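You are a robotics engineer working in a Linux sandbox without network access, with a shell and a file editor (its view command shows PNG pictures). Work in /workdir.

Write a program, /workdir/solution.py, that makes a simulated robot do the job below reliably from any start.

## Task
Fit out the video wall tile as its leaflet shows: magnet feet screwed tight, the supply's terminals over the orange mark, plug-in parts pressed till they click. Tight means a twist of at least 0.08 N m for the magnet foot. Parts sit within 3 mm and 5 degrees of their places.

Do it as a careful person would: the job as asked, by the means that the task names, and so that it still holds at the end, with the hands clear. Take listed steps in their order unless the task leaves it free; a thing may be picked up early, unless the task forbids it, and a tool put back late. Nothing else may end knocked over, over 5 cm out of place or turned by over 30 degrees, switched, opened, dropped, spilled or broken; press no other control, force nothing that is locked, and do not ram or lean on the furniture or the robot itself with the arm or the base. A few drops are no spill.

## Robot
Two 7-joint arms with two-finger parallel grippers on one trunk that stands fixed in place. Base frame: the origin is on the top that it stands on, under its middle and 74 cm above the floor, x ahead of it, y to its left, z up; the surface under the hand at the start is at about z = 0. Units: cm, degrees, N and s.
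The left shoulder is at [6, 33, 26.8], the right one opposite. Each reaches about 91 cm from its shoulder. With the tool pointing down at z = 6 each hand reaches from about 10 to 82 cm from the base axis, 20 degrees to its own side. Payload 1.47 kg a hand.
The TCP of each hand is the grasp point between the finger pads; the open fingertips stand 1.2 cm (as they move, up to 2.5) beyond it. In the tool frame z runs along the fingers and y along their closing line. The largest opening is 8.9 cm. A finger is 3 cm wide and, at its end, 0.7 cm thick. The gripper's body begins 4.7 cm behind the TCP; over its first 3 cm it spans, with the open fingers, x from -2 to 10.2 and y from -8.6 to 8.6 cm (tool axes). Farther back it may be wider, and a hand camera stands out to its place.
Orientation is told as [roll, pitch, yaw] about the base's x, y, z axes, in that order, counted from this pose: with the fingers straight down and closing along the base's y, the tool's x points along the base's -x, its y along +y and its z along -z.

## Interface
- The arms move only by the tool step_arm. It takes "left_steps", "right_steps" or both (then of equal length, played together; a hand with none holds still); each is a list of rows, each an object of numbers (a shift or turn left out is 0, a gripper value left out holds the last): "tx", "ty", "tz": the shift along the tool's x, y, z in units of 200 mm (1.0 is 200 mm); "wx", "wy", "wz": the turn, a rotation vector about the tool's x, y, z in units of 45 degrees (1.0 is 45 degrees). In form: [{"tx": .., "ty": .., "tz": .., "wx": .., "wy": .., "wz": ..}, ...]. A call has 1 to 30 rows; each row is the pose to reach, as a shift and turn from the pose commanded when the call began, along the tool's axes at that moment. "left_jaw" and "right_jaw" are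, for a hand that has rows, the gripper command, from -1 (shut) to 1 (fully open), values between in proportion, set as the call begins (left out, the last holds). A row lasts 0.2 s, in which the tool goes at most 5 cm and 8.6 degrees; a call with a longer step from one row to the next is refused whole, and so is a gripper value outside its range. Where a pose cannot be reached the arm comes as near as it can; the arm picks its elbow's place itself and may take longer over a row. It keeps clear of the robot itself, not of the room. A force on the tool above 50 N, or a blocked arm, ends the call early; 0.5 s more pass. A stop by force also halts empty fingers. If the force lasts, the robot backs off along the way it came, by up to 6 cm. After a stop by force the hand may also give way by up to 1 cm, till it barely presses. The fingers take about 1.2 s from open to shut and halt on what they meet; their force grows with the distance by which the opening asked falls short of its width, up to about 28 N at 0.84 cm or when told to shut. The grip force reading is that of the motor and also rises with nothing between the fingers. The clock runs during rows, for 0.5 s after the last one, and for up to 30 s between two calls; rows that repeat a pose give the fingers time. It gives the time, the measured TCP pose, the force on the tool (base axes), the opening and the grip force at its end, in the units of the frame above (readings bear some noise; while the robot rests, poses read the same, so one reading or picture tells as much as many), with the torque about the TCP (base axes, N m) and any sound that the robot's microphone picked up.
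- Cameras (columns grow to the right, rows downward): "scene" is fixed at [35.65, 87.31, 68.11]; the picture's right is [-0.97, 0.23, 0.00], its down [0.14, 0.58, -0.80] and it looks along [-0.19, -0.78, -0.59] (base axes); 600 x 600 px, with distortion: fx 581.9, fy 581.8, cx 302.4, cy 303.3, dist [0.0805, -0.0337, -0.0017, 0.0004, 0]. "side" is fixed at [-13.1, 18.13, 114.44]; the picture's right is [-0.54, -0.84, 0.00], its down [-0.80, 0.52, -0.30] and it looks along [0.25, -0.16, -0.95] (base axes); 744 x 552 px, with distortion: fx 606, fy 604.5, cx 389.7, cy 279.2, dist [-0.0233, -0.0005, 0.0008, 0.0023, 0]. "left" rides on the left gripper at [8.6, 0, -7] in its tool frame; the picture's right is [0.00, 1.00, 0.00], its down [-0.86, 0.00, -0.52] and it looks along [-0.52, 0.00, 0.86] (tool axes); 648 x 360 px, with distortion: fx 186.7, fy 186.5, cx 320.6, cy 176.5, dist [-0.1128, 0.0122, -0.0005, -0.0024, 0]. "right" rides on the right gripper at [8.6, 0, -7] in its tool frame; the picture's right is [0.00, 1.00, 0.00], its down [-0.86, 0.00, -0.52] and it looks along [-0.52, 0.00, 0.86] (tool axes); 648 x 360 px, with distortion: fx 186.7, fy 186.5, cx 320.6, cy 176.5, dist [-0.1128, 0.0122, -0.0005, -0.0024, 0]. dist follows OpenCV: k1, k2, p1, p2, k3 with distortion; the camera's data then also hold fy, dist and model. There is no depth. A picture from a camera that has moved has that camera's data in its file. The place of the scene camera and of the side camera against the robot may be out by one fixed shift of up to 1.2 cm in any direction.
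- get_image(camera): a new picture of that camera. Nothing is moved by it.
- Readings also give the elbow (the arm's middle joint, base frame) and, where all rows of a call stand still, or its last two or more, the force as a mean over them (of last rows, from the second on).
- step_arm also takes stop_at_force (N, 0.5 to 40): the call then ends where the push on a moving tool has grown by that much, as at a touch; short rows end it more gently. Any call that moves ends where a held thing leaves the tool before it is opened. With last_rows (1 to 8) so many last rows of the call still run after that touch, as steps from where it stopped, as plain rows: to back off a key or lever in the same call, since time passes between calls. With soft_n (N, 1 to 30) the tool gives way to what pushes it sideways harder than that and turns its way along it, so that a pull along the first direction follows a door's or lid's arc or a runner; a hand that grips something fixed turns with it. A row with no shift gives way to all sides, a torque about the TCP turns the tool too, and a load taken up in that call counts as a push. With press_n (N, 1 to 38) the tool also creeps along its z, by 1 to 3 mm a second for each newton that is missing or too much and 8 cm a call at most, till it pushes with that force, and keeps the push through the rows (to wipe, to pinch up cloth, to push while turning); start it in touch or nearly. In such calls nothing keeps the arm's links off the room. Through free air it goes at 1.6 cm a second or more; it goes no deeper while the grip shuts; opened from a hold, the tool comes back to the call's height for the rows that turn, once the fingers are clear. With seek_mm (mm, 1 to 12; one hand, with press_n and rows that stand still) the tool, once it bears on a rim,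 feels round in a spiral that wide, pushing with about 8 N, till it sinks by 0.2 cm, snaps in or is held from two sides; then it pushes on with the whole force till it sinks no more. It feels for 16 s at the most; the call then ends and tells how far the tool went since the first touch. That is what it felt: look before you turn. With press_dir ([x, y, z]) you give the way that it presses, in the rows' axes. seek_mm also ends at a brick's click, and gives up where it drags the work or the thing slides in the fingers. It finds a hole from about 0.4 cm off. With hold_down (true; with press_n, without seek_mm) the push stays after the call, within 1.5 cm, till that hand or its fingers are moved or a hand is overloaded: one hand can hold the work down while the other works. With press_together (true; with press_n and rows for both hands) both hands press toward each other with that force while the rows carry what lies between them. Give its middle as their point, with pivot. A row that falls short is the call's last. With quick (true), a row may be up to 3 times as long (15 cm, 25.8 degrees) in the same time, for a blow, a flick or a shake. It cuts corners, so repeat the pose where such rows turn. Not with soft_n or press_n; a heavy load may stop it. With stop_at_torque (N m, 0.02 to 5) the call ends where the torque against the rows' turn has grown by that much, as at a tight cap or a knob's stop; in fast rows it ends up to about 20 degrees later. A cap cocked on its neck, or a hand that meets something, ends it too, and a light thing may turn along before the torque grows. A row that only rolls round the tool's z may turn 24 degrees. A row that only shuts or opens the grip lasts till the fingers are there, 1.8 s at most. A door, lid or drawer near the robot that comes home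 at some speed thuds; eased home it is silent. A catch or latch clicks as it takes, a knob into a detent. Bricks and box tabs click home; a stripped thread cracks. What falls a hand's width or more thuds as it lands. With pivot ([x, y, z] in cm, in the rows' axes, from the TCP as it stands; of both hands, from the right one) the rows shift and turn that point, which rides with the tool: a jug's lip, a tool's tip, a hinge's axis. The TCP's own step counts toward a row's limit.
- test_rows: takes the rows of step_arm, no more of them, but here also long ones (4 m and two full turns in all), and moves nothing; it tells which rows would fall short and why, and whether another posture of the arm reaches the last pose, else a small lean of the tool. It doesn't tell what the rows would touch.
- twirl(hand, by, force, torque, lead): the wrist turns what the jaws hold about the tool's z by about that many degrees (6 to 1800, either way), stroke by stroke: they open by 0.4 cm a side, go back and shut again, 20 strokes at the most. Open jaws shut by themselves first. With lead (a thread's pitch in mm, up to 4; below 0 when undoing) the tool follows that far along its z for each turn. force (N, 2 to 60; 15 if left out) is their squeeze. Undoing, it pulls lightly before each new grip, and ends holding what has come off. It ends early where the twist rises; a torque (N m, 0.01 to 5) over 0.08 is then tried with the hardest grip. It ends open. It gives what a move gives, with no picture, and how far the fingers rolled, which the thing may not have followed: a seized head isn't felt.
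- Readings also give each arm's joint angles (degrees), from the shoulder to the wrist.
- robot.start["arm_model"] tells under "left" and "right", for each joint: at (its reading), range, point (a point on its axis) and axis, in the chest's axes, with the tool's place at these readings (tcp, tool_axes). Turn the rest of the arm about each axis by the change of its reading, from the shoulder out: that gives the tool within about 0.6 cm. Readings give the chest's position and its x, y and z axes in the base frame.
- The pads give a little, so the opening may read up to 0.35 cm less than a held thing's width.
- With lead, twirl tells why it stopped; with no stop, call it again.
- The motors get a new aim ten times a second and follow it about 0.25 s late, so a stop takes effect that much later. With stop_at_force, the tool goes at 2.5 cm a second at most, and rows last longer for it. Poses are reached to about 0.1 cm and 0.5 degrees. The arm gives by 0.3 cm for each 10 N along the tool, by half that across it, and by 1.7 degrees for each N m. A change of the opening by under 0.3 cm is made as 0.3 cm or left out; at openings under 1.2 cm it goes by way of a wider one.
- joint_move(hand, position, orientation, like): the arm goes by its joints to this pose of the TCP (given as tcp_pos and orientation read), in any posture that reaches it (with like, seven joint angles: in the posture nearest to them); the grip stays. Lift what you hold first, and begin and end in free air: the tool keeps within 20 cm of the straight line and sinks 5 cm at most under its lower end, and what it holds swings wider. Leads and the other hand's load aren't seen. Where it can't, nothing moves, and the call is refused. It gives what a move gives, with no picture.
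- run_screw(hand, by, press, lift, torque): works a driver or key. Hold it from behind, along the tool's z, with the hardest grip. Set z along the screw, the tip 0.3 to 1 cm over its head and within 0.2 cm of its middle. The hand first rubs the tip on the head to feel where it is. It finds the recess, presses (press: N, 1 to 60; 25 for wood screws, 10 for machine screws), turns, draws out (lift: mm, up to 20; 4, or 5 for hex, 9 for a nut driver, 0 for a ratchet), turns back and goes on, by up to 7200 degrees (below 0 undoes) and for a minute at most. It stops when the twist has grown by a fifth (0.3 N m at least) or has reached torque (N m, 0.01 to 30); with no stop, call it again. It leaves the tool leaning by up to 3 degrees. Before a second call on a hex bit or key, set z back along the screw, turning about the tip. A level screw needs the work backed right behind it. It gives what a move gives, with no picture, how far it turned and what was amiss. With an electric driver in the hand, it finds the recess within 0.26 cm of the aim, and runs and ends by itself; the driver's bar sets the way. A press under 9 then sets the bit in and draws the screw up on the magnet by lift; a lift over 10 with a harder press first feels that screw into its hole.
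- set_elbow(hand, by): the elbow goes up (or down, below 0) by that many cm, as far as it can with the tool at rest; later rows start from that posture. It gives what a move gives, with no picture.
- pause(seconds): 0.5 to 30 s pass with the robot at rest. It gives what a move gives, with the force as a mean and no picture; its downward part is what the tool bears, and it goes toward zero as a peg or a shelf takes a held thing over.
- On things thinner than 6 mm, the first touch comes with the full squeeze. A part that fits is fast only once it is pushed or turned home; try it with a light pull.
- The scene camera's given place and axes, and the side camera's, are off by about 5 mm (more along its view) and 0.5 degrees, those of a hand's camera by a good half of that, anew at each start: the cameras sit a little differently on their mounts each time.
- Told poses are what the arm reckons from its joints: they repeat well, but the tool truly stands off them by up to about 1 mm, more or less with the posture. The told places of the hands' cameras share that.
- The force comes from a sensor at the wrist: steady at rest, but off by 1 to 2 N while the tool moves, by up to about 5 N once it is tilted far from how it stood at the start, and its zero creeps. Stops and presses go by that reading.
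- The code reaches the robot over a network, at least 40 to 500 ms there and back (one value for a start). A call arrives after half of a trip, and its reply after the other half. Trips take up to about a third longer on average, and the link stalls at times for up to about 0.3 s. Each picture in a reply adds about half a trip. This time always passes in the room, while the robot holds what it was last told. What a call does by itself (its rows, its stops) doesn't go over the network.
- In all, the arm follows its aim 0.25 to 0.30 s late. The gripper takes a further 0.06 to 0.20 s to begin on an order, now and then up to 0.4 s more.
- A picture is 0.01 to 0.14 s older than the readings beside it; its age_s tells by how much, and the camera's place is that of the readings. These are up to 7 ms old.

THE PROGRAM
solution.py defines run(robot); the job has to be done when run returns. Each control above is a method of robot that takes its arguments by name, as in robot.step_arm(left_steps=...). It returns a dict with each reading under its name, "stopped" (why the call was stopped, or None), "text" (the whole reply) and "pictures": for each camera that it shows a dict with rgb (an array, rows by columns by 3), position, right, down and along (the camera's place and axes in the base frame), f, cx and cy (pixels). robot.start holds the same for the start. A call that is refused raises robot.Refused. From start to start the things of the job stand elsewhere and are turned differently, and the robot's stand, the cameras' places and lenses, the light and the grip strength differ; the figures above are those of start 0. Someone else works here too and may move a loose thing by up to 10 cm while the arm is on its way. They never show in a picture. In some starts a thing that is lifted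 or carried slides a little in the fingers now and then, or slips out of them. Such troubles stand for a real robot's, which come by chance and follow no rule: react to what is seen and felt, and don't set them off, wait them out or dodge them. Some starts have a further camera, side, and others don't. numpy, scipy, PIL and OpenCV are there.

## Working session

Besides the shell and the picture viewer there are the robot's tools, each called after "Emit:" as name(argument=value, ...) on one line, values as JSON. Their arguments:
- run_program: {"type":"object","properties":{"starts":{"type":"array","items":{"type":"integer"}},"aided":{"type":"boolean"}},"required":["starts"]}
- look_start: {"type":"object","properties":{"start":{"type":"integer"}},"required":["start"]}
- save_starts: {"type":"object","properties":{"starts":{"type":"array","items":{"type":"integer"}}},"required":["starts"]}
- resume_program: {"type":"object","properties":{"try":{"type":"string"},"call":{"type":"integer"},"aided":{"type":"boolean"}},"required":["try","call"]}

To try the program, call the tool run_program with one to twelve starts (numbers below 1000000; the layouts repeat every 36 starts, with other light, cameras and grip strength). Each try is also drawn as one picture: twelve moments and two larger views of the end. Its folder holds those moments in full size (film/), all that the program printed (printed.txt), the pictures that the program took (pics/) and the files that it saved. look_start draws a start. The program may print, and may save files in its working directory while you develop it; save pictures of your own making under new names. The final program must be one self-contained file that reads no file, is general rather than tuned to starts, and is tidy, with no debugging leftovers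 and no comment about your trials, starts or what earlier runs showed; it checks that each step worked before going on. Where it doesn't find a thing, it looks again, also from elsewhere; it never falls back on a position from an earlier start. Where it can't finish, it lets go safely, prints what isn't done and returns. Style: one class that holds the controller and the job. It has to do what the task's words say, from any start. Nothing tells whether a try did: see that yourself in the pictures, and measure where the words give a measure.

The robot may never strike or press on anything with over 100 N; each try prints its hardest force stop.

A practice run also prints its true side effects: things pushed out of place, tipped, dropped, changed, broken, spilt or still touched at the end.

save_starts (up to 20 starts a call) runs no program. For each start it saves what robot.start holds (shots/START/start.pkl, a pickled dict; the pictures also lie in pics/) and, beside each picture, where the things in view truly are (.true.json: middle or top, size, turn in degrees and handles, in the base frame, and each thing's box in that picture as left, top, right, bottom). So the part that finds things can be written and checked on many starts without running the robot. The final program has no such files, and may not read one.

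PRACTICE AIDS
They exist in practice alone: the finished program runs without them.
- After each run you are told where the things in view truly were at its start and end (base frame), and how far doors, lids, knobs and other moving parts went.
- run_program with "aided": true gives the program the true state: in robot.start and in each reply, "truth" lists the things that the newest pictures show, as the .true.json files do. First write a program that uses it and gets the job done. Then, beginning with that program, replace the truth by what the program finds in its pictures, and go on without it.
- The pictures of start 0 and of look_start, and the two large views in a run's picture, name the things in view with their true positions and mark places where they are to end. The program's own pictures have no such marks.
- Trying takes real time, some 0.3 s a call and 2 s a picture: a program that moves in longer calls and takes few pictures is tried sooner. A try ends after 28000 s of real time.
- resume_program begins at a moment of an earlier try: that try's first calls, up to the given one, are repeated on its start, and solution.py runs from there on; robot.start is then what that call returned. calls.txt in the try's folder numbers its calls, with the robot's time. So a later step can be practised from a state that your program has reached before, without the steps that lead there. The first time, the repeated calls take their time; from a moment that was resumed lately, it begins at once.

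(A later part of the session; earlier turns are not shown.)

View /workdir/v/a.png

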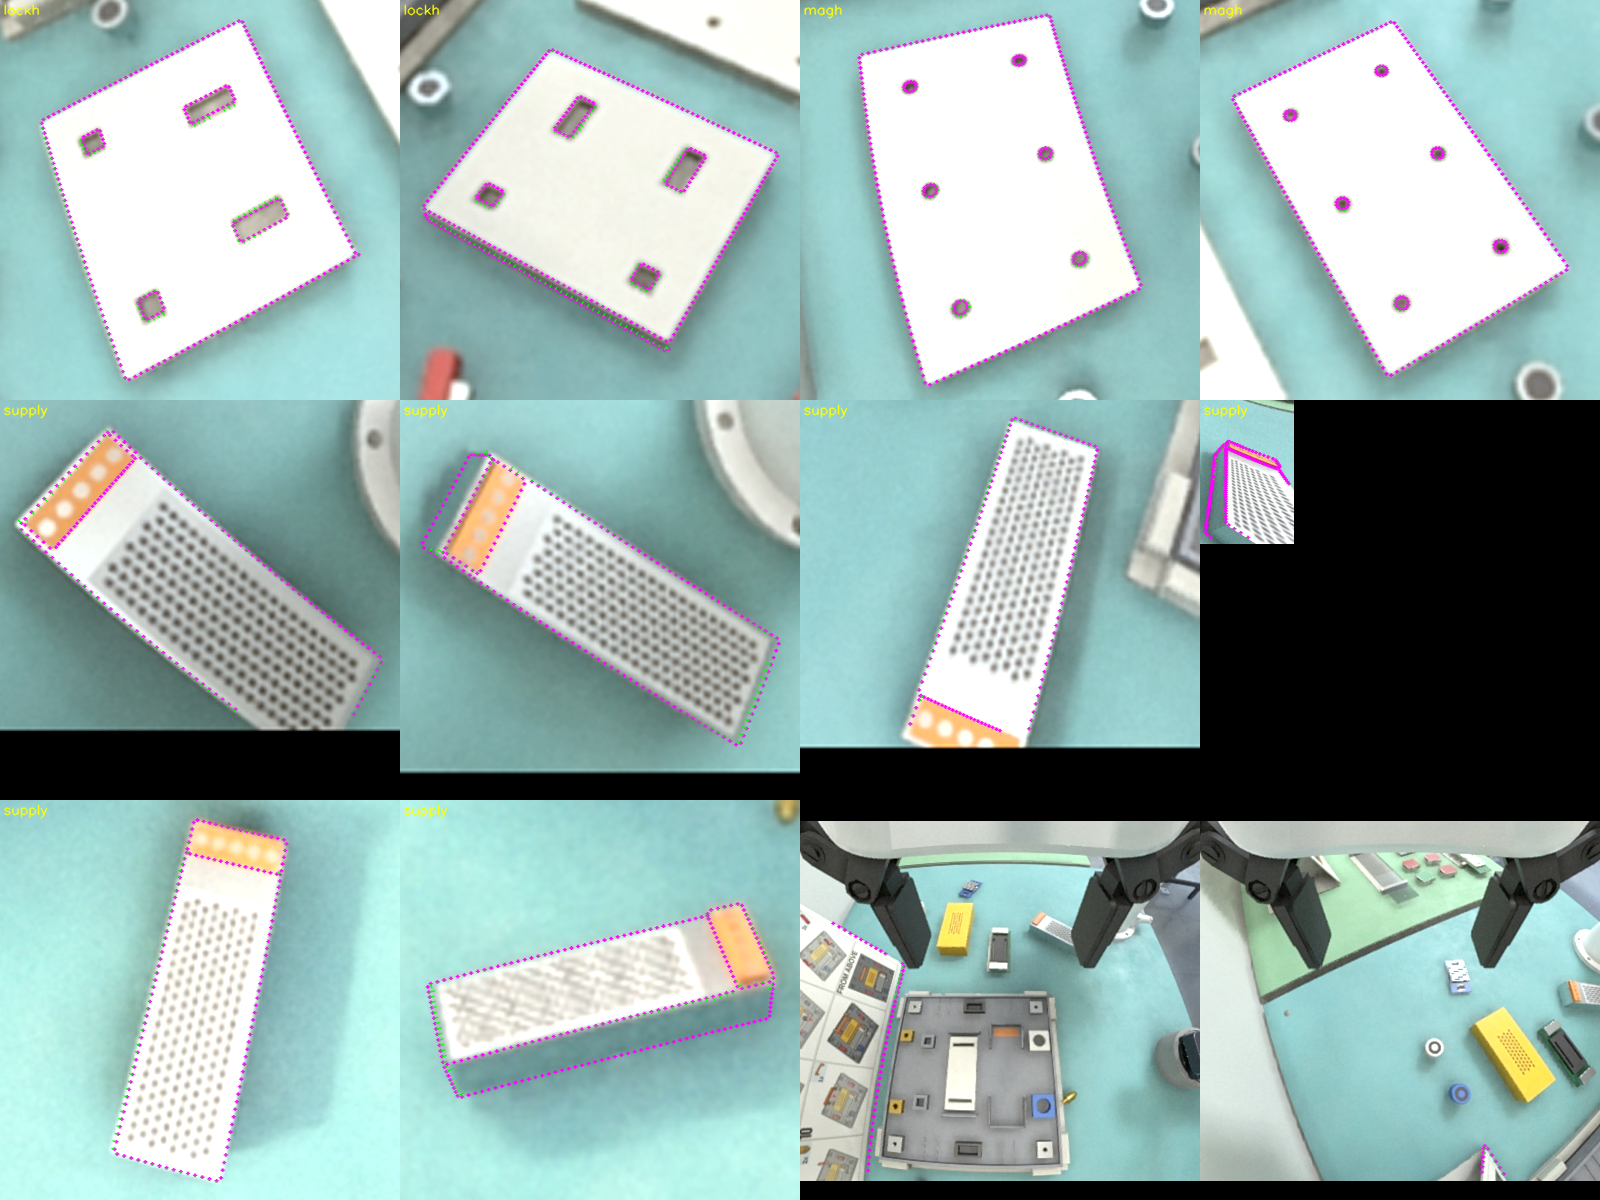

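```bash
cd /workdir && ls && cat build.py && cat src/a_head.py && cat dev.py
```

```text
base.py
build.py
caps.py
core.py
crop.py
dev.py
exp_common.py
fake.py
job.py
kin.py
lay.py
mont.py
ov.py
pics
plotlay.py
rect.py
runs
shots
show.py
solution.py
src
start0
t1.py
t2.py
t3.py
t4.py
t5.py
t6.py
tab.py
tilefit.py
v
vt.py
import sys,glob
src=''.join(open(f).read() for f in sorted(glob.glob('/workdir/src/*.py')))
open('/workdir/core.py','w').write(src)
if len(sys.argv)>1: src+='\n'+open('/workdir/dev.py').read()+'\n'+open(sys.argv[1]).read()
open('/workdir/solution.py','w').write(src)
compile(src,'solution.py','exec')
"""Fits out the video wall tile in the order of its leaflet.

Units are cm, degrees and N. Poses are 4 x 4 matrices in the robot's base frame.
"""
import itertools
from types import SimpleNamespace as Record

import cv2
import numpy as np
from scipy import ndimage
from scipy.sparse import csgraph
from scipy.spatial.transform import Rotation

HANDS = ("right", "left")
OTHER = {"left": "right", "right": "left"}
OPEN = 8.88
DOWN = np.diag([-1.0, 1.0, -1.0])

# Capsules of the right arm at zero joint angles, from its shoulder: link, two ends, radius.
LINKS = (
    (0, (0, 0, -23), (0, 0, -11), 4.8), (1, (0, 0, -8), (0, 0, 0), 4.8), (1, (0, 3, 0), (0, 5, 0), 4.8),
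    (2, (0, 9, 0), (0, 9, 9), 4.6), (2, (0, 5, 11), (0, 0, 11), 4.6), (2, (0, 0, 15), (0, 0, 19), 4.6),
    (3, (2, 0, 23), (5.2, 0, 29.3), 4.5), (4, (5.2, -5, 29.3), (5.2, -9, 29.3), 4.5),
    (4, (2.5, -9, 33), (-2.5, -8, 39), 4.2), (4, (-2.5, -3, 39), (-2.5, 0, 40), 4.2),
    (5, (-2.5, 0, 44), (-2.5, 0, 49), 4.1), (5, (-2.5, -3, 53), (-2.5, -6.5, 59), 2.8),
    (5, (-2.5, -5, 63.5), (-2.5, 1.5, 63.5), 4.0), (6, (-6, 1, 63.5), (-10.1, 0, 63), 4.0),
    (6, (-10.1, 0, 66.5), (-10.1, 0, 70.5), 4.0))
# Spheres of the gripper's body and camera in the tool frame.
HAND_BODY = np.array(
    [(0, y, -7.2, 2.7) for y in (-2.8, 0, 2.8)] + [(0, y, z, 3.7) for y in (-1.8, 1.8) for z in (-11, -14)]
    + [(-4, 0, -10.8, 2.5), (9.2, 0, -8.2, 2.1), (6.6, 0, -10.8, 1.2), (0, 4.6, -17, 1.6), (0, -4.6, -17, 1.6)])
# Spheres of the trunk between the arms.
TRUNK = np.array([(0, 0, 2, 5.2), (0, 0, 6, 4.6), (5.5, 0, 9.5, 3.2), (-6, 0, 9, 4.2)]
                 + [(-0.19 * z + 2, 0, z, 2.8) for z in range(12, 92, 4)])


def rot(axis, degrees):
    """Rotation matrix about 'x', 'y', 'z' or a vector."""
    vector = np.eye(3)["xyz".index(axis)] if isinstance(axis, str) else unit(axis)
    return Rotation.from_rotvec(vector * np.radians(degrees)).as_matrix()


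def unit(vector):
    vector = np.asarray(vector, float)
    return vector / np.maximum(np.linalg.norm(vector, axis=-1, keepdims=True), 1e-12)


def pose(place=(0, 0, 0), turn=None):
    matrix = np.eye(4)
    matrix[:3, 3] = place
    if turn is not None:
        matrix[:3, :3] = turn
    return matrix


def flat(x, y, z, yaw):
    return pose((x, y, z), rot("z", yaw))


def axes(x, z):
    """Rotation matrix with the given x and z axes."""
    return np.column_stack([unit(x), np.cross(unit(z), unit(x)), unit(z)])


def inv(matrix):
    return pose(-matrix[:3, 3] @ matrix[:3, :3], matrix[:3, :3].T)


def carry(matrix, points):
    return np.asarray(points, float) @ matrix[:3, :3].T + matrix[:3, 3]


def twist(step):
    """Pose from a shift and a rotation vector in radians."""
    return pose(step[:3], Rotation.from_rotvec(step[3:]).as_matrix())


def gap(first, second):
    """Distance and angle between two poses."""
    cosine = (np.trace(first[:3, :3].T @ second[:3, :3]) - 1) / 2
    return np.linalg.norm(first[:3, 3] - second[:3, 3]), np.degrees(np.arccos(np.clip(cosine, -1, 1)))


def heading(vector):
    return np.degrees(np.arctan2(vector[1], vector[0]))


def tip_depth(width):
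    """How far the fingertips stand beyond the TCP at an opening."""
    return 2.54 - 0.0235 * (width - 1.5) ** 2


def finger_spheres(width):
    tip, inner = tip_depth(width), width / 2
    one = [(x, inner + 0.35, tip - 0.3, 0.36) for x in np.linspace(-1.3, 1.3, 6)]
    one += [(x, inner + 0.62, tip - z, 0.68) for x in (-0.95, 0, 0.95) for z in (1.35, 2.3, 3.3)]
    one += [(x, inner + 0.8, tip - 4.7, 0.95) for x in (-0.6, 0.6)]
    one += [(0, inner + 2.4, tip - 5.8, 1.2), (0, min(inner + 4.2, 7.6), tip - 7.4, 1.2)]
    return np.vstack([one, np.array(one) * (1, -1, 1, 1)])


def block(frame, low, high):
    """An obstacle: the box between two corners of a frame."""
    low, high = np.array(low, float), np.array(high, float)
    return inv(frame @ pose((low + high) / 2)), np.abs(high - low) / 2


def box_distances(points, blocks):
    """Signed distance of each point to the nearest block."""
    flat_points = points.reshape(-1, 3)
    nearest = np.full(len(flat_points), 99.0)
    for to_box, half in blocks:
        beyond = np.abs(carry(to_box, flat_points)) - half
        inside = np.minimum(np.maximum(np.maximum(beyond[:, 0], beyond[:, 1]), beyond[:, 2]), 0)
        np.maximum(beyond, 0, out=beyond)
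        np.minimum(nearest, np.sqrt(np.einsum("ij,ij->i", beyond, beyond)) + inside, out=nearest)
    return nearest.reshape(points.shape[:-1])


def sphere_gaps(centres, radii, others, other_radii):
    """Smallest gap between two sets of spheres, for each of n postures."""
    square = ((centres ** 2).sum(-1)[..., None] + (others ** 2).sum(-1)[..., None, :]
              - 2 * centres @ np.swapaxes(others, -1, -2))
    return (np.sqrt(np.maximum(square, 0)) - radii[:, None] - other_radii).min(axis=(-1, -2))

import pickle,time as _time
np.set_printoptions(precision=2,suppress=True,linewidth=170)
class Dev(TileFitter):
    def __init__(s,robot):
        s.pics=[]; super().__init__(robot)
    def snap(s,cam,tag=''):
        r=s.robot.get_image(camera=cam); p=r['pictures'][cam]
        s.pics.append(dict(p,tag=tag,cam=cam,truth=r.get('truth'),rd={k:v for k,v in s.state.items() if k not in('pictures','truth')}))
        return p
    tag=''
    def log(s,*w):
        with open('log.txt','a') as f: print(f"[{s.state['time']:.0f}]",*w,file=f)
    def take_picture(s,h):
        s.call('pause',seconds=.5); return s.snap(h,s.tag)['rgb']
    verbose=False
    def call(s,name,**a):
        r=super().call(name,**a)
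        extra={k:v for k,v in r.items() if not k.startswith(('left_','right_','chest','stop')) and 'joints allow' not in k and 'head pan' not in k and k not in('time','text','pictures','truth')}
        if r['stopped'] or s.verbose or extra:
            h=a.get('hand') or ('left' if 'left_steps' in a else 'right')
            s.log('  >',name,h[0],*[f'{k}={v}' for k,v in a.items() if not k.endswith('steps') and k not in('hand','like','position','orientation')],'tcp',s.tool(h)[:3,3],'F',s.force(h),'mean',r.get(h+'_mean force'),'M',np.array(r[h+'_moment']),'w',s.width(h),'|',(r['stopped'] or '').split('; the commanded')[0].replace('the force on the tool ',''),extra or '')
        return r
    def dump(s): pickle.dump(s.pics,open('pics.pkl','wb'))
    def goto(s,h,T,margin=0):
        q,ok=s.postures(h,T)
        c=s.clearance(h,q,s.obstacles())[0]
        if not ok[0] or c<margin: raise RuntimeError(('skip',h,T[:3,3],ok,c,q))
        r=s.travel(h,q[0],T)
        if not r: raise RuntimeError(('travel failed',h,T[:3,3]))
        return r
def down(x,y,z,yaw=0,pitch=0): return pose((x,y,z),rot('z',yaw)@rot('y',pitch)@DOWN)
```

```bash
cd /workdir && cat src/b_vision.py src/c_things.py
```

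```text
# ---------------------------------------------------------------------- shapes and how they look

def tone(rgb):
    """Two hue values that shade hardly changes, and brightness."""
    red, green, blue = np.moveaxis(np.asarray(rgb, np.float32), -1, 0)
    total = red + green + blue + 30
    return np.stack([3 * (red - green) / total, 1.5 * (red + green - 2 * blue) / total, np.sqrt(total / 400)], -1)


def is_table(tones):
    return (tones[..., 0] < -0.18) & (tones[..., 0] > -0.6) & (tones[..., 1] > -0.4) & (tones[..., 1] < 0.05)


PALETTE = dict(table=(100, 150, 148), white=(190, 192, 186), silver=(152, 157, 152), grey=(105, 105, 108),
               steel=(80, 104, 104), dark=(68, 69, 69), black=(35, 36, 36), red=(186, 70, 64), orange=(210, 125, 62),
               yellow=(205, 168, 57), gold=(148, 128, 62), blue=(60, 100, 165), green=(45, 77, 56))
TONES = {name: tone(rgb) for name, rgb in PALETTE.items()}
TONE_WEIGHTS = np.float32([1, 1, 1])


def prisms(colour, outline, low, high, taper, at):
    """Convex solids: an outline drawn up from low to high at each of some places."""
    return [(colour, np.c_[outline + place, np.full(len(outline), low)],
             np.c_[outline * taper + place, np.full(len(outline), high)]) for place in np.reshape(at, (-1, 2))]


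def slab(colour, half_x, half_y, low, high, at=(0, 0)):
    return prisms(colour, np.array([(1, 1), (-1, 1), (-1, -1), (1, -1)]) * (half_x, half_y), low, high, 1, at)


def drum(colour, radius, low, high, at=(0, 0), taper=1.0):
    angles = np.linspace(0, 2 * np.pi, 24 if radius > 0.5 else 12, endpoint=False)
    return prisms(colour, np.c_[np.cos(angles), np.sin(angles)] * radius * 1.005, low, high, taper, at)


def mirrored(x, y):
    return sorted({(x, y), (-x, y), (x, -y), (-x, -y)})


def both(x, y):
    return (x, y), (x, -y)


def shape(*groups, spacing=0.3):
    """Faces and edge samples of a thing made of convex solids. Solids without a colour only hide others."""
    solids = [solid for group in groups for solid in group]
    normals, offsets, starts, samples = [], [], [], []
    for index, (colour, lower, upper) in enumerate(solids):
        first, count = len(normals), len(lower)
        sides = unit(np.cross(np.roll(lower, -1, 0) - lower, upper - lower))
        normals += [*sides, (0, 0, -1), (0, 0, 1)]
        offsets += [*(sides * lower).sum(1), -lower[0, 2], upper[0, 2]]
        starts.append(first)
        for side in range(count if colour else 0):
            for start, end, face in ((lower[side], lower[(side + 1) % count], count),
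                                     (upper[side], upper[(side + 1) % count], count + 1),
                                     (lower[side], upper[side], (side - 1) % count)):
                pieces = int(np.ceil(np.linalg.norm(end - start) / spacing - 0.2))
                samples += [(*(start + (end - start) * (piece + 0.5) / pieces), *(end - start) / pieces,
                             index, first + side, first + face) for piece in range(pieces)]
    samples, corners = np.reshape(samples, (-1, 9)), np.vstack([np.vstack(solid[1:]) for solid in solids])
    return Record(normals=np.float32(normals), offsets=np.float32(offsets), starts=starts, corners=corners,
                  points=samples[:, :3], tangents=samples[:, 3:6], owners=samples[:, 6].astype(int),
                  faces=samples[:, 7:].astype(int), middle=(corners.min(0) + corners.max(0)) / 2,
                  tones=np.array([TONES.get(solid[0], (np.nan,) * 3) for solid in solids] + [(np.nan,) * 3]))


def cast(body, eye, points):
    """The first solid on each ray from the eye through a point (or -1), and how far along it is met (point = 1)."""
    room = body.offsets - body.normals @ np.float32(eye)
    slope = np.float32(points - eye) @ body.normals.T
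    slope[slope == 0] = 1e-9
    meets = room / slope
    enters = np.maximum.reduceat(np.where(slope < 0, meets, -np.inf), body.starts, axis=1)
    leaves = np.minimum.reduceat(np.where(slope > 0, meets, np.inf), body.starts, axis=1)
    enters[(enters > leaves) | (leaves < 0)] = np.inf
    depth = enters.min(axis=1)
    return np.where(np.isfinite(depth), enters.argmin(axis=1), -1), depth


def gripper_shape(width):
    """What hides things from the hand's own camera, in the tool frame."""
    tip, inner = tip_depth(width), width / 2
    return shape(slab(None, 1.55, 0.4, tip - 4, tip - 0.05, both(0, inner + 0.38)),
                 slab(None, 1.5, 0.4, tip - 4.4, tip - 0.7, both(0, inner + 1.05)),
                 slab(None, 1.8, 3.3, -7, tip - 3.7, both(0, inner + 3.4)), slab(None, 2.7, 5.6, -14, -4.4))


def top_view(body, rest, scale, margin):
    """A body from above: its tones and where they and the margin round it count, in a square picture."""
    reach = int((np.linalg.norm(carry(rest, body.corners)[:, :2], axis=1).max() + margin) * scale) + 1
    fine = (np.arange(3 * (2 * reach + 1)) - 3 * reach - 1) / (3 * scale)
    points = np.stack([*np.meshgrid(fine, fine), np.zeros((len(fine),) * 2)], -1)
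    hit = np.array([cast(body, carry(inv(rest), (0, 0, 300)), carry(inv(rest), row))[0] for row in points])
    counts = (ndimage.distance_transform_edt(hit < 0) <= 3 * scale * margin) & ((hit < 0) | (body.tones[hit, 2] > 0))
    layers = np.dstack([np.nan_to_num(body.tones[hit]), hit < 0, counts])
    return cv2.resize(np.float32(layers), (2 * reach + 1,) * 2, interpolation=cv2.INTER_AREA)


# ---------------------------------------------------------------------- pictures

def project(view, points):
    """Pixels of base-frame points."""
    local = (points - view.camera[:3, 3]) @ view.camera[:3, :3]
    x, y = np.moveaxis(local[..., :2] / np.maximum(local[..., 2:], 0.01), -1, 0).clip(-4, 4)
    k1, k2, p1, p2, k3 = view.lens
    square = x * x + y * y
    gain = 1 + square * (k1 + square * (k2 + square * k3))
    return np.stack([x * gain + 2 * p1 * x * y + p2 * (square + 2 * x * x),
                     y * gain + p1 * (square + 2 * y * y) + 2 * p2 * x * y], -1) * view.focal + view.centre


def sample(image, pixels):
    pixels = np.float32(pixels)
    return cv2.remap(image, pixels[..., 0], pixels[..., 1], cv2.INTER_LINEAR, borderMode=cv2.BORDER_REPLICATE)


def visible(view, points):
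    """Which points lie in the picture with no part of the robot or the leaflet before them."""
    pixels = project(view, points)
    shown = ((pixels > 5) & (pixels < view.size - 6)).all(-1)
    eye = view.camera[:3, 3]
    for body, place in view.screens:
        shown[shown] = cast(body, carry(inv(place), eye), carry(inv(place), points[shown]))[1] > 0.98
    sight, to_balls = np.float32(points[shown] - eye), np.float32(view.balls[:, :3] - eye)
    along = unit(sight).astype(np.float32) @ to_balls.T
    shown[shown] = ~(((to_balls ** 2).sum(1) - along ** 2 < view.balls[:, 3] ** 2) & (along > 0)
                     & (along < np.linalg.norm(sight, axis=1)[:, None])).any(1)
    return shown


def find_edges(view, body, place, reach):
    """Looks for the body's outlines in a picture, up to reach pixels to either side of where they should be."""
    eye = carry(inv(place), view.camera[:3, 3])
    normals = body.normals[body.faces]
    facing = (normals * (body.points - eye)[:, None]).sum(-1) < 0
    kept = np.flatnonzero(facing[:, 0] != facing[:, 1])
    kept = kept[visible(view, carry(place, body.points[kept]))]
    points, tangents = body.points[kept], body.tangents[kept]
    outward = unit(np.cross(tangents, points - eye)) * np.linalg.norm(points - eye, axis=1)[:, None] / view.focal[0]
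    outward *= np.sign((outward * normals[kept].sum(1)).sum(1))[:, None]
    inner, outer = cast(body, eye, points - outward)[0], cast(body, eye, points + outward)[0]
    clear = (inner == body.owners[kept]) & (body.tones[inner] != body.tones[outer]).any(1)
    clear &= (outer < 0) | np.isfinite(body.tones[outer, 0])
    if clear.sum() < 4:
        return None
    points, tangents, outward, inner, outer = (values[clear] for values in (points, tangents, outward, inner, outer))
    pixels = project(view, carry(place, points))
    along = (project(view, carry(place, points + 0.1 * tangents)) - pixels) * 10
    across = unit(along[:, ::-1] * (1, -1))
    across *= np.sign((across * (project(view, carry(place, points + outward)) - pixels)).sum(1))[:, None]
    steps = np.arange(-reach - 1.25, reach + 1.3, 0.5)
    profile = np.mean([sample(view.tones, (pixels + shift * along)[:, None] + across[:, None] * steps[:, None])
                       for shift in (-0.33, 0, 0.33)], axis=0)
    behind = sample(view.tones, (pixels + across * (reach + 1.5))[:, None])[:, 0]
    contrast = body.tones[inner] - np.where(outer[:, None] < 0, behind, body.tones[outer])
    slope = ((profile[:, :-3] - profile[:, 3:]) * unit(contrast)[:, None]).sum(-1)
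    steps = steps[:-3] + 0.75
    best = (slope * (1 - 0.3 * (steps / reach) ** 2))[:, 1:-1].argmax(1) + 1
    before, peak, after = (slope[np.arange(len(best)), best + shift] for shift in (-1, 0, 1))
    offset = steps[best] + np.clip(0.25 * (before - after) / np.minimum(before - 2 * peak + after, -1e-6), -0.5, 0.5)
    return Record(view=view, points=points, across=across, goal=(pixels * across).sum(1) + offset, offset=offset,
                  length=np.minimum(np.linalg.norm(along, axis=1), 5), owners=inner,
                  trust=np.clip((peak - 0.02) / 0.08, 0, 1) * (np.maximum(before, after) < 1.1 * peak))


def align(body, place, views, freedom, turned=np.eye(3), reaches=(4, 3, 2, 1.5)):
    """Moves a body till its outlines lie on the pictures' edges.

    freedom says how far it may shift along and turn about the axes `turned`. Returns the pose and the
    share of the outline that was found.
    """
    frame = pose(carry(place, body.middle), turned)
    scale = np.r_[freedom[:3], np.radians(freedom[3:])]
    amount, support = np.zeros(6), 0.0

    def moved(by):
        return frame @ twist(by * scale) @ inv(frame) @ place

    def misses(by):
        now = moved(by)
        return np.concatenate([(project(edge.view, carry(now, edge.points)) * edge.across).sum(1) - edge.goal
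                               for edge in edges])

    for reach in reaches:
        edges = [edge for edge in (find_edges(view, body, moved(amount), reach) for view in views) if edge]
        if not edges:
            return place, 0.0
        trust, length = (np.concatenate([getattr(edge, name) for edge in edges]) for name in ("trust", "length"))
        miss = misses(amount)
        jacobian = np.column_stack([(misses(amount + nudge) - miss) / 0.01 for nudge in 0.01 * np.eye(6)])
        for spread in (0.6 * reach, 0.4 * reach, 0.3 * reach, 0.3 * reach):
            weighted = jacobian.T * trust * length / (1 + (miss / spread) ** 2)
            change = -np.linalg.solve(weighted @ jacobian + np.eye(6), weighted @ miss + amount)
            amount, miss = amount + change, miss + jacobian @ change
        support = float(np.average(trust * (np.abs(miss) < 1), weights=length))
    return moved(amount), support


def on_ground(corner, size, scale, height):
    """Base-frame points of a level patch of size x size cm; rows go along y."""
    steps = (np.arange(int(size * scale)) + 0.5) / scale
    x, y = np.meshgrid(corner[0] + steps, corner[1] + steps)
    return np.stack([x, y, np.full_like(x, height)], -1)


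def search(view, rest, corner, valid, ground, least):
    """Places in a patch of the picture that look like a thing at rest on a ground, each with a score."""
    points = on_ground(corner, len(valid), 5, ground.height + rest.height)
    size = (int(len(valid) * rest.scale),) * 2
    shown = cv2.resize(np.float32(valid), size, interpolation=cv2.INTER_LINEAR)
    seen = cv2.resize(sample(view.tones, project(view, points)), size, interpolation=cv2.INTER_AREA)
    seen = np.float32((seen - ground.tone) * TONE_WEIGHTS * shown[..., None])
    pad = len(rest.picture) // 2
    seen = cv2.copyMakeBorder(seen, pad, pad, pad, pad, cv2.BORDER_CONSTANT)
    energy = (seen ** 2).sum(-1)
    scores = []
    for yaw in rest.yaws:
        layers = cv2.warpAffine(rest.picture, cv2.getRotationMatrix2D((pad, pad), -yaw, 1), rest.picture.shape[:2])
        wanted = np.float32((layers[..., :3] - (1 - layers[..., 3:4]) * ground.tone) * TONE_WEIGHTS)
        counts = np.ascontiguousarray(layers[..., 4])
        overlap = cv2.matchTemplate(seen, wanted * counts[..., None], cv2.TM_CCORR)
        scores.append(2 * overlap / (cv2.matchTemplate(energy, counts, cv2.TM_CCORR)
                                     + (wanted ** 2 * counts[..., None]).sum()))
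    best, turn = np.max(scores, axis=0), np.argmax(scores, axis=0)
    peaks = np.argwhere((best == ndimage.maximum_filter(best, pad)) & (best > least))
    return sorted(((float(best[row, column]), flat(*(corner + (np.array([column, row]) + 0.5) / rest.scale),
                                                   ground.height, rest.yaws[turn[row, column]]) @ rest.pose)
                   for row, column in peaks), key=lambda find: -find[0])


def likeness(view, body, place):
    """How well a picture shows the body at a place, against whatever lies round it: 1 at best, None if hidden."""
    eye, middle = view.camera[:3, 3], carry(place, body.middle)
    facing = axes(np.cross(view.camera[:3, 1], middle - eye), middle - eye)
    reach = np.linalg.norm(body.corners - body.middle, axis=1).max() + 0.6
    steps = np.linspace(-reach, reach, int(np.clip(12 * reach, 36, 64)))
    points = middle + np.stack(np.meshgrid(steps, steps), -1) @ facing[:, :2].T
    hit, depth = cast(body, carry(inv(place), eye), carry(inv(place), points.reshape(-1, 3)))
    shown = visible(view, eye + (points.reshape(-1, 3) - eye) * np.minimum(depth, 1)[:, None])
    away = ndimage.distance_transform_edt((hit < 0).reshape(points.shape[:2])).ravel() * (steps[1] - steps[0])
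    inside, around = shown & (body.tones[hit, 2] > 0), shown & (away > 0) & (away < 0.6)
    if inside.sum() < 0.45 * (hit >= 0).sum() or around.sum() < 10:
        return None
    seen = sample(view.tones, project(view, points)).reshape(-1, 3)
    ground = np.median(seen[around], axis=0)
    seen, wanted = (seen - ground) * TONE_WEIGHTS, (body.tones[hit[inside]] - ground) * TONE_WEIGHTS
    stray = np.minimum((seen[around] ** 2).sum(1), 2 * (wanted ** 2).sum(1).mean()).sum()
    return float(2 * (seen[inside] * wanted).sum() / ((seen[inside] ** 2).sum() + (wanted ** 2).sum() + stray))


# ---------------------------------------------------------------------- the things of the job

def resting(body, turn=np.eye(3), period=360, sunk=0.0):
    """A way to rest on level ground, and how that looks from above. The look repeats after period degrees."""
    corners = body.corners @ turn.T
    low, high = corners.min(0), corners.max(0)
    place = pose((*-(low + high)[:2] / 2, -low[2] - sunk), turn)
    length = np.linalg.norm((high - low)[:2])
    scale = float(np.clip(round(30 / length), 2, 5))
    return Record(body=body, pose=place, upright=turn[2, 2] > 0.9, period=period, scale=scale, height=0.8 * (high - low)[2] - sunk,
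                  picture=top_view(body, place, scale, 0.6),
                  yaws=np.arange(0, period or 1, 10 if length > 5 else 20))


MOUNT = pose((8.6, 0, -7), axes((0, 1, 0), (-0.5175, 0, 0.8557)))
OPEN_PADS = shape(slab("black", 1.45, 0.375, -2.95, 1.06, both(0, 4.845)),
                  slab(None, 1.55, 0.4, -3.2, 0.5, both(0, 5.5)), slab(None, 1.7, 3.2, -7, -2.5, both(0, 7.7)))
TABLE = Record(height=0.0, tone=TONES["table"])

# The tile's frame lies on the table under its middle; x runs from the power sockets to the pins' sockets.
TILE = shape(
    slab("grey", 12.2, 12.2, 0, 2.4),
    slab("grey", 1, 1, 2.4, 3.4, mirrored(10.1, 10.1)), drum("black", 0.21, 3.4, 3.41, mirrored(10.08, 10.08)),
    slab("yellow", 0.87, 0.87, 2.4, 3.4, both(10.65, 5.25)), drum("black", 0.27, 3.4, 3.41, both(10.65, 5.25)),
    slab("grey", 1, 1, 2.4, 3.4, both(7, 4.4)), slab("black", 0.51, 0.51, 3.4, 3.41, both(6.97, 4.39)),
    slab("white", 2.12, 5.24, 2.98, 2.99, (1.4, 0)), slab("black", 1.61, 0.2, 2.99, 3, both(1.4, 4)),
    slab("grey", 1.8, 0.9, 2.4, 3.4, both(0, 10.15)), slab("black", 1.25, 0.51, 3.4, 3.41, both(0, 10.15)),
    slab("grey", 2.45, 0.2, 2.4, 3.6, both(1.4, 5.8)), slab("grey", 2.6, 0.15, 2.4, 3.4, both(-5.2, 7.25)),
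    slab("grey", 0.15, 1.85, 2.4, 3.4, both(-2.8, 5.35) + both(-7.6, 5.35)),
    slab("orange", 1.93, 0.63, 2.4, 2.43, (-5.2, -6.1)), slab("blue", 1.52, 1.52, 2.4, 3.4, (-10.2, 4.6)),
    slab("white", 1.52, 1.52, 3.39, 3.4, (-10.2, -4.6)), drum("dark", 0.91, 3.4, 3.41, (-10.2, -4.6)),
    slab(None, 0.2, 12.5, 0, 3, mirrored(12.3, 0)), slab(None, 12.5, 0.2, 0, 3, mirrored(0, 12.3)),
    slab(None, 13.3, 13.3, 0, 0.8), spacing=0.4)
TILE_REST = resting(TILE)
# The leaflet leans away from the tile; its frame lies in the middle of its lower edge, with z up along its face.
LEAFLET = shape(slab("white", 0.15, 21, 0, 30.5, (0.15, 0)), spacing=1.0)
LEAFLET_PLACE = pose((15.9, 0, 0.1), rot("y", 30))


# A part's frame lies under its middle as it is fitted, with x along its length.
SIDE = rot("x", 90)
FOOT = shape(drum("dark", 0.2, 0, 0.7), drum("steel", 0.98, 0.7, 2.28), drum("silver", 0.98, 2.28, 2.29),
             drum("dark", 0.68, 2.29, 2.3))
LYING_FOOT = shape(drum("dark", 0.2, 0, 0.7), drum("silver", 0.98, 0.7, 2.29), drum("black", 0.68, 2.29, 2.3))
BOARD = shape(slab("green", 5.4, 2.3, 0.6, 0.8), slab("dark", 3.3, 1.74, 0.8, 1.3),
              slab("black", 2.44, 0.17, 1.3, 1.31, both(0, 1.19)), slab("silver", 0.7, 1.74, 0.8, 1.7, mirrored(4.55, 0)),
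              slab(None, 0.15, 1.5, 0, 0.6, mirrored(4, 0)))
CARD = shape(slab("blue", 3.4, 1.8, 0.52, 0.7), slab("silver", 1.55, 1.5, 0.7, 1.53),
             slab("dark", 0.53, 0.66, 0.7, 0.8, mirrored(2.48, 0)), slab(None, 2.3, 0.12, 0, 0.52, both(0, 1.19)))
COVER = shape(slab("yellow", 6.45, 2.9, 0, 3))
SUPPLY = shape(slab("steel", 5.7, 2.2, 0, 2.89, (-1.3, 0)), slab("silver", 5.7, 2.2, 2.89, 2.9, (-1.3, 0)),
               slab("steel", 1.3, 2.2, 0, 1.59, (5.7, 0)), slab("silver", 1.3, 2.2, 1.59, 1.6, (5.7, 0)),
               slab("orange", 0.7, 2.1, 1.6, 2.5, (6.3, 0)))
INLET, OUTLET = (shape(drum(colour, 0.85, 0, 0.8), drum(colour, 1.3, 0.8, 2.78), drum("dark", 0.9, 2.78, 2.79),
                       drum(colour, 0.5, 2.79, 2.8)) for colour in ("blue", "white"))
LOCK = shape(slab("red", 2.65, 0.8, 0.8, 2.08), slab("silver", 1.22, 0.48, 0, 0.8))
PIN = shape(drum("gold", 0.27, 0, 0.8), drum("gold", 0.62, 0.8, 2.1), drum("gold", 0.62, 2.1, 2.9, taper=0.42))
HANDLE = shape(slab("orange", 5.05, 0.7, 2.85, 4.17), slab("orange", 0.62, 0.68, 0.8, 2.85, mirrored(4.43, 0)),
               slab("silver", 0.48, 0.48, 0, 0.8, mirrored(4.4, 0)))
KINDS = (
    Record(name="magnet foot", rests=[resting(FOOT, period=0), resting(LYING_FOOT, SIDE)]),
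    Record(name="hub board", rests=[resting(BOARD, period=180)]),
    Record(name="receiving card", rests=[resting(CARD, period=180)]),
    Record(name="hub cover", rests=[resting(COVER, period=180)]),
    Record(name="power supply", rests=[resting(SUPPLY)]),
    Record(name="power inlet", rests=[resting(INLET, period=0)]),
    Record(name="power outlet", rests=[resting(OUTLET, period=0)]),
    Record(name="side lock", rests=[resting(LOCK, period=180), resting(LOCK, SIDE)]),
    Record(name="locating pin", rests=[resting(PIN, period=0), resting(PIN, SIDE)]),
    Record(name="carrying handle", rests=[resting(HANDLE, period=180), resting(HANDLE, SIDE)]))
```

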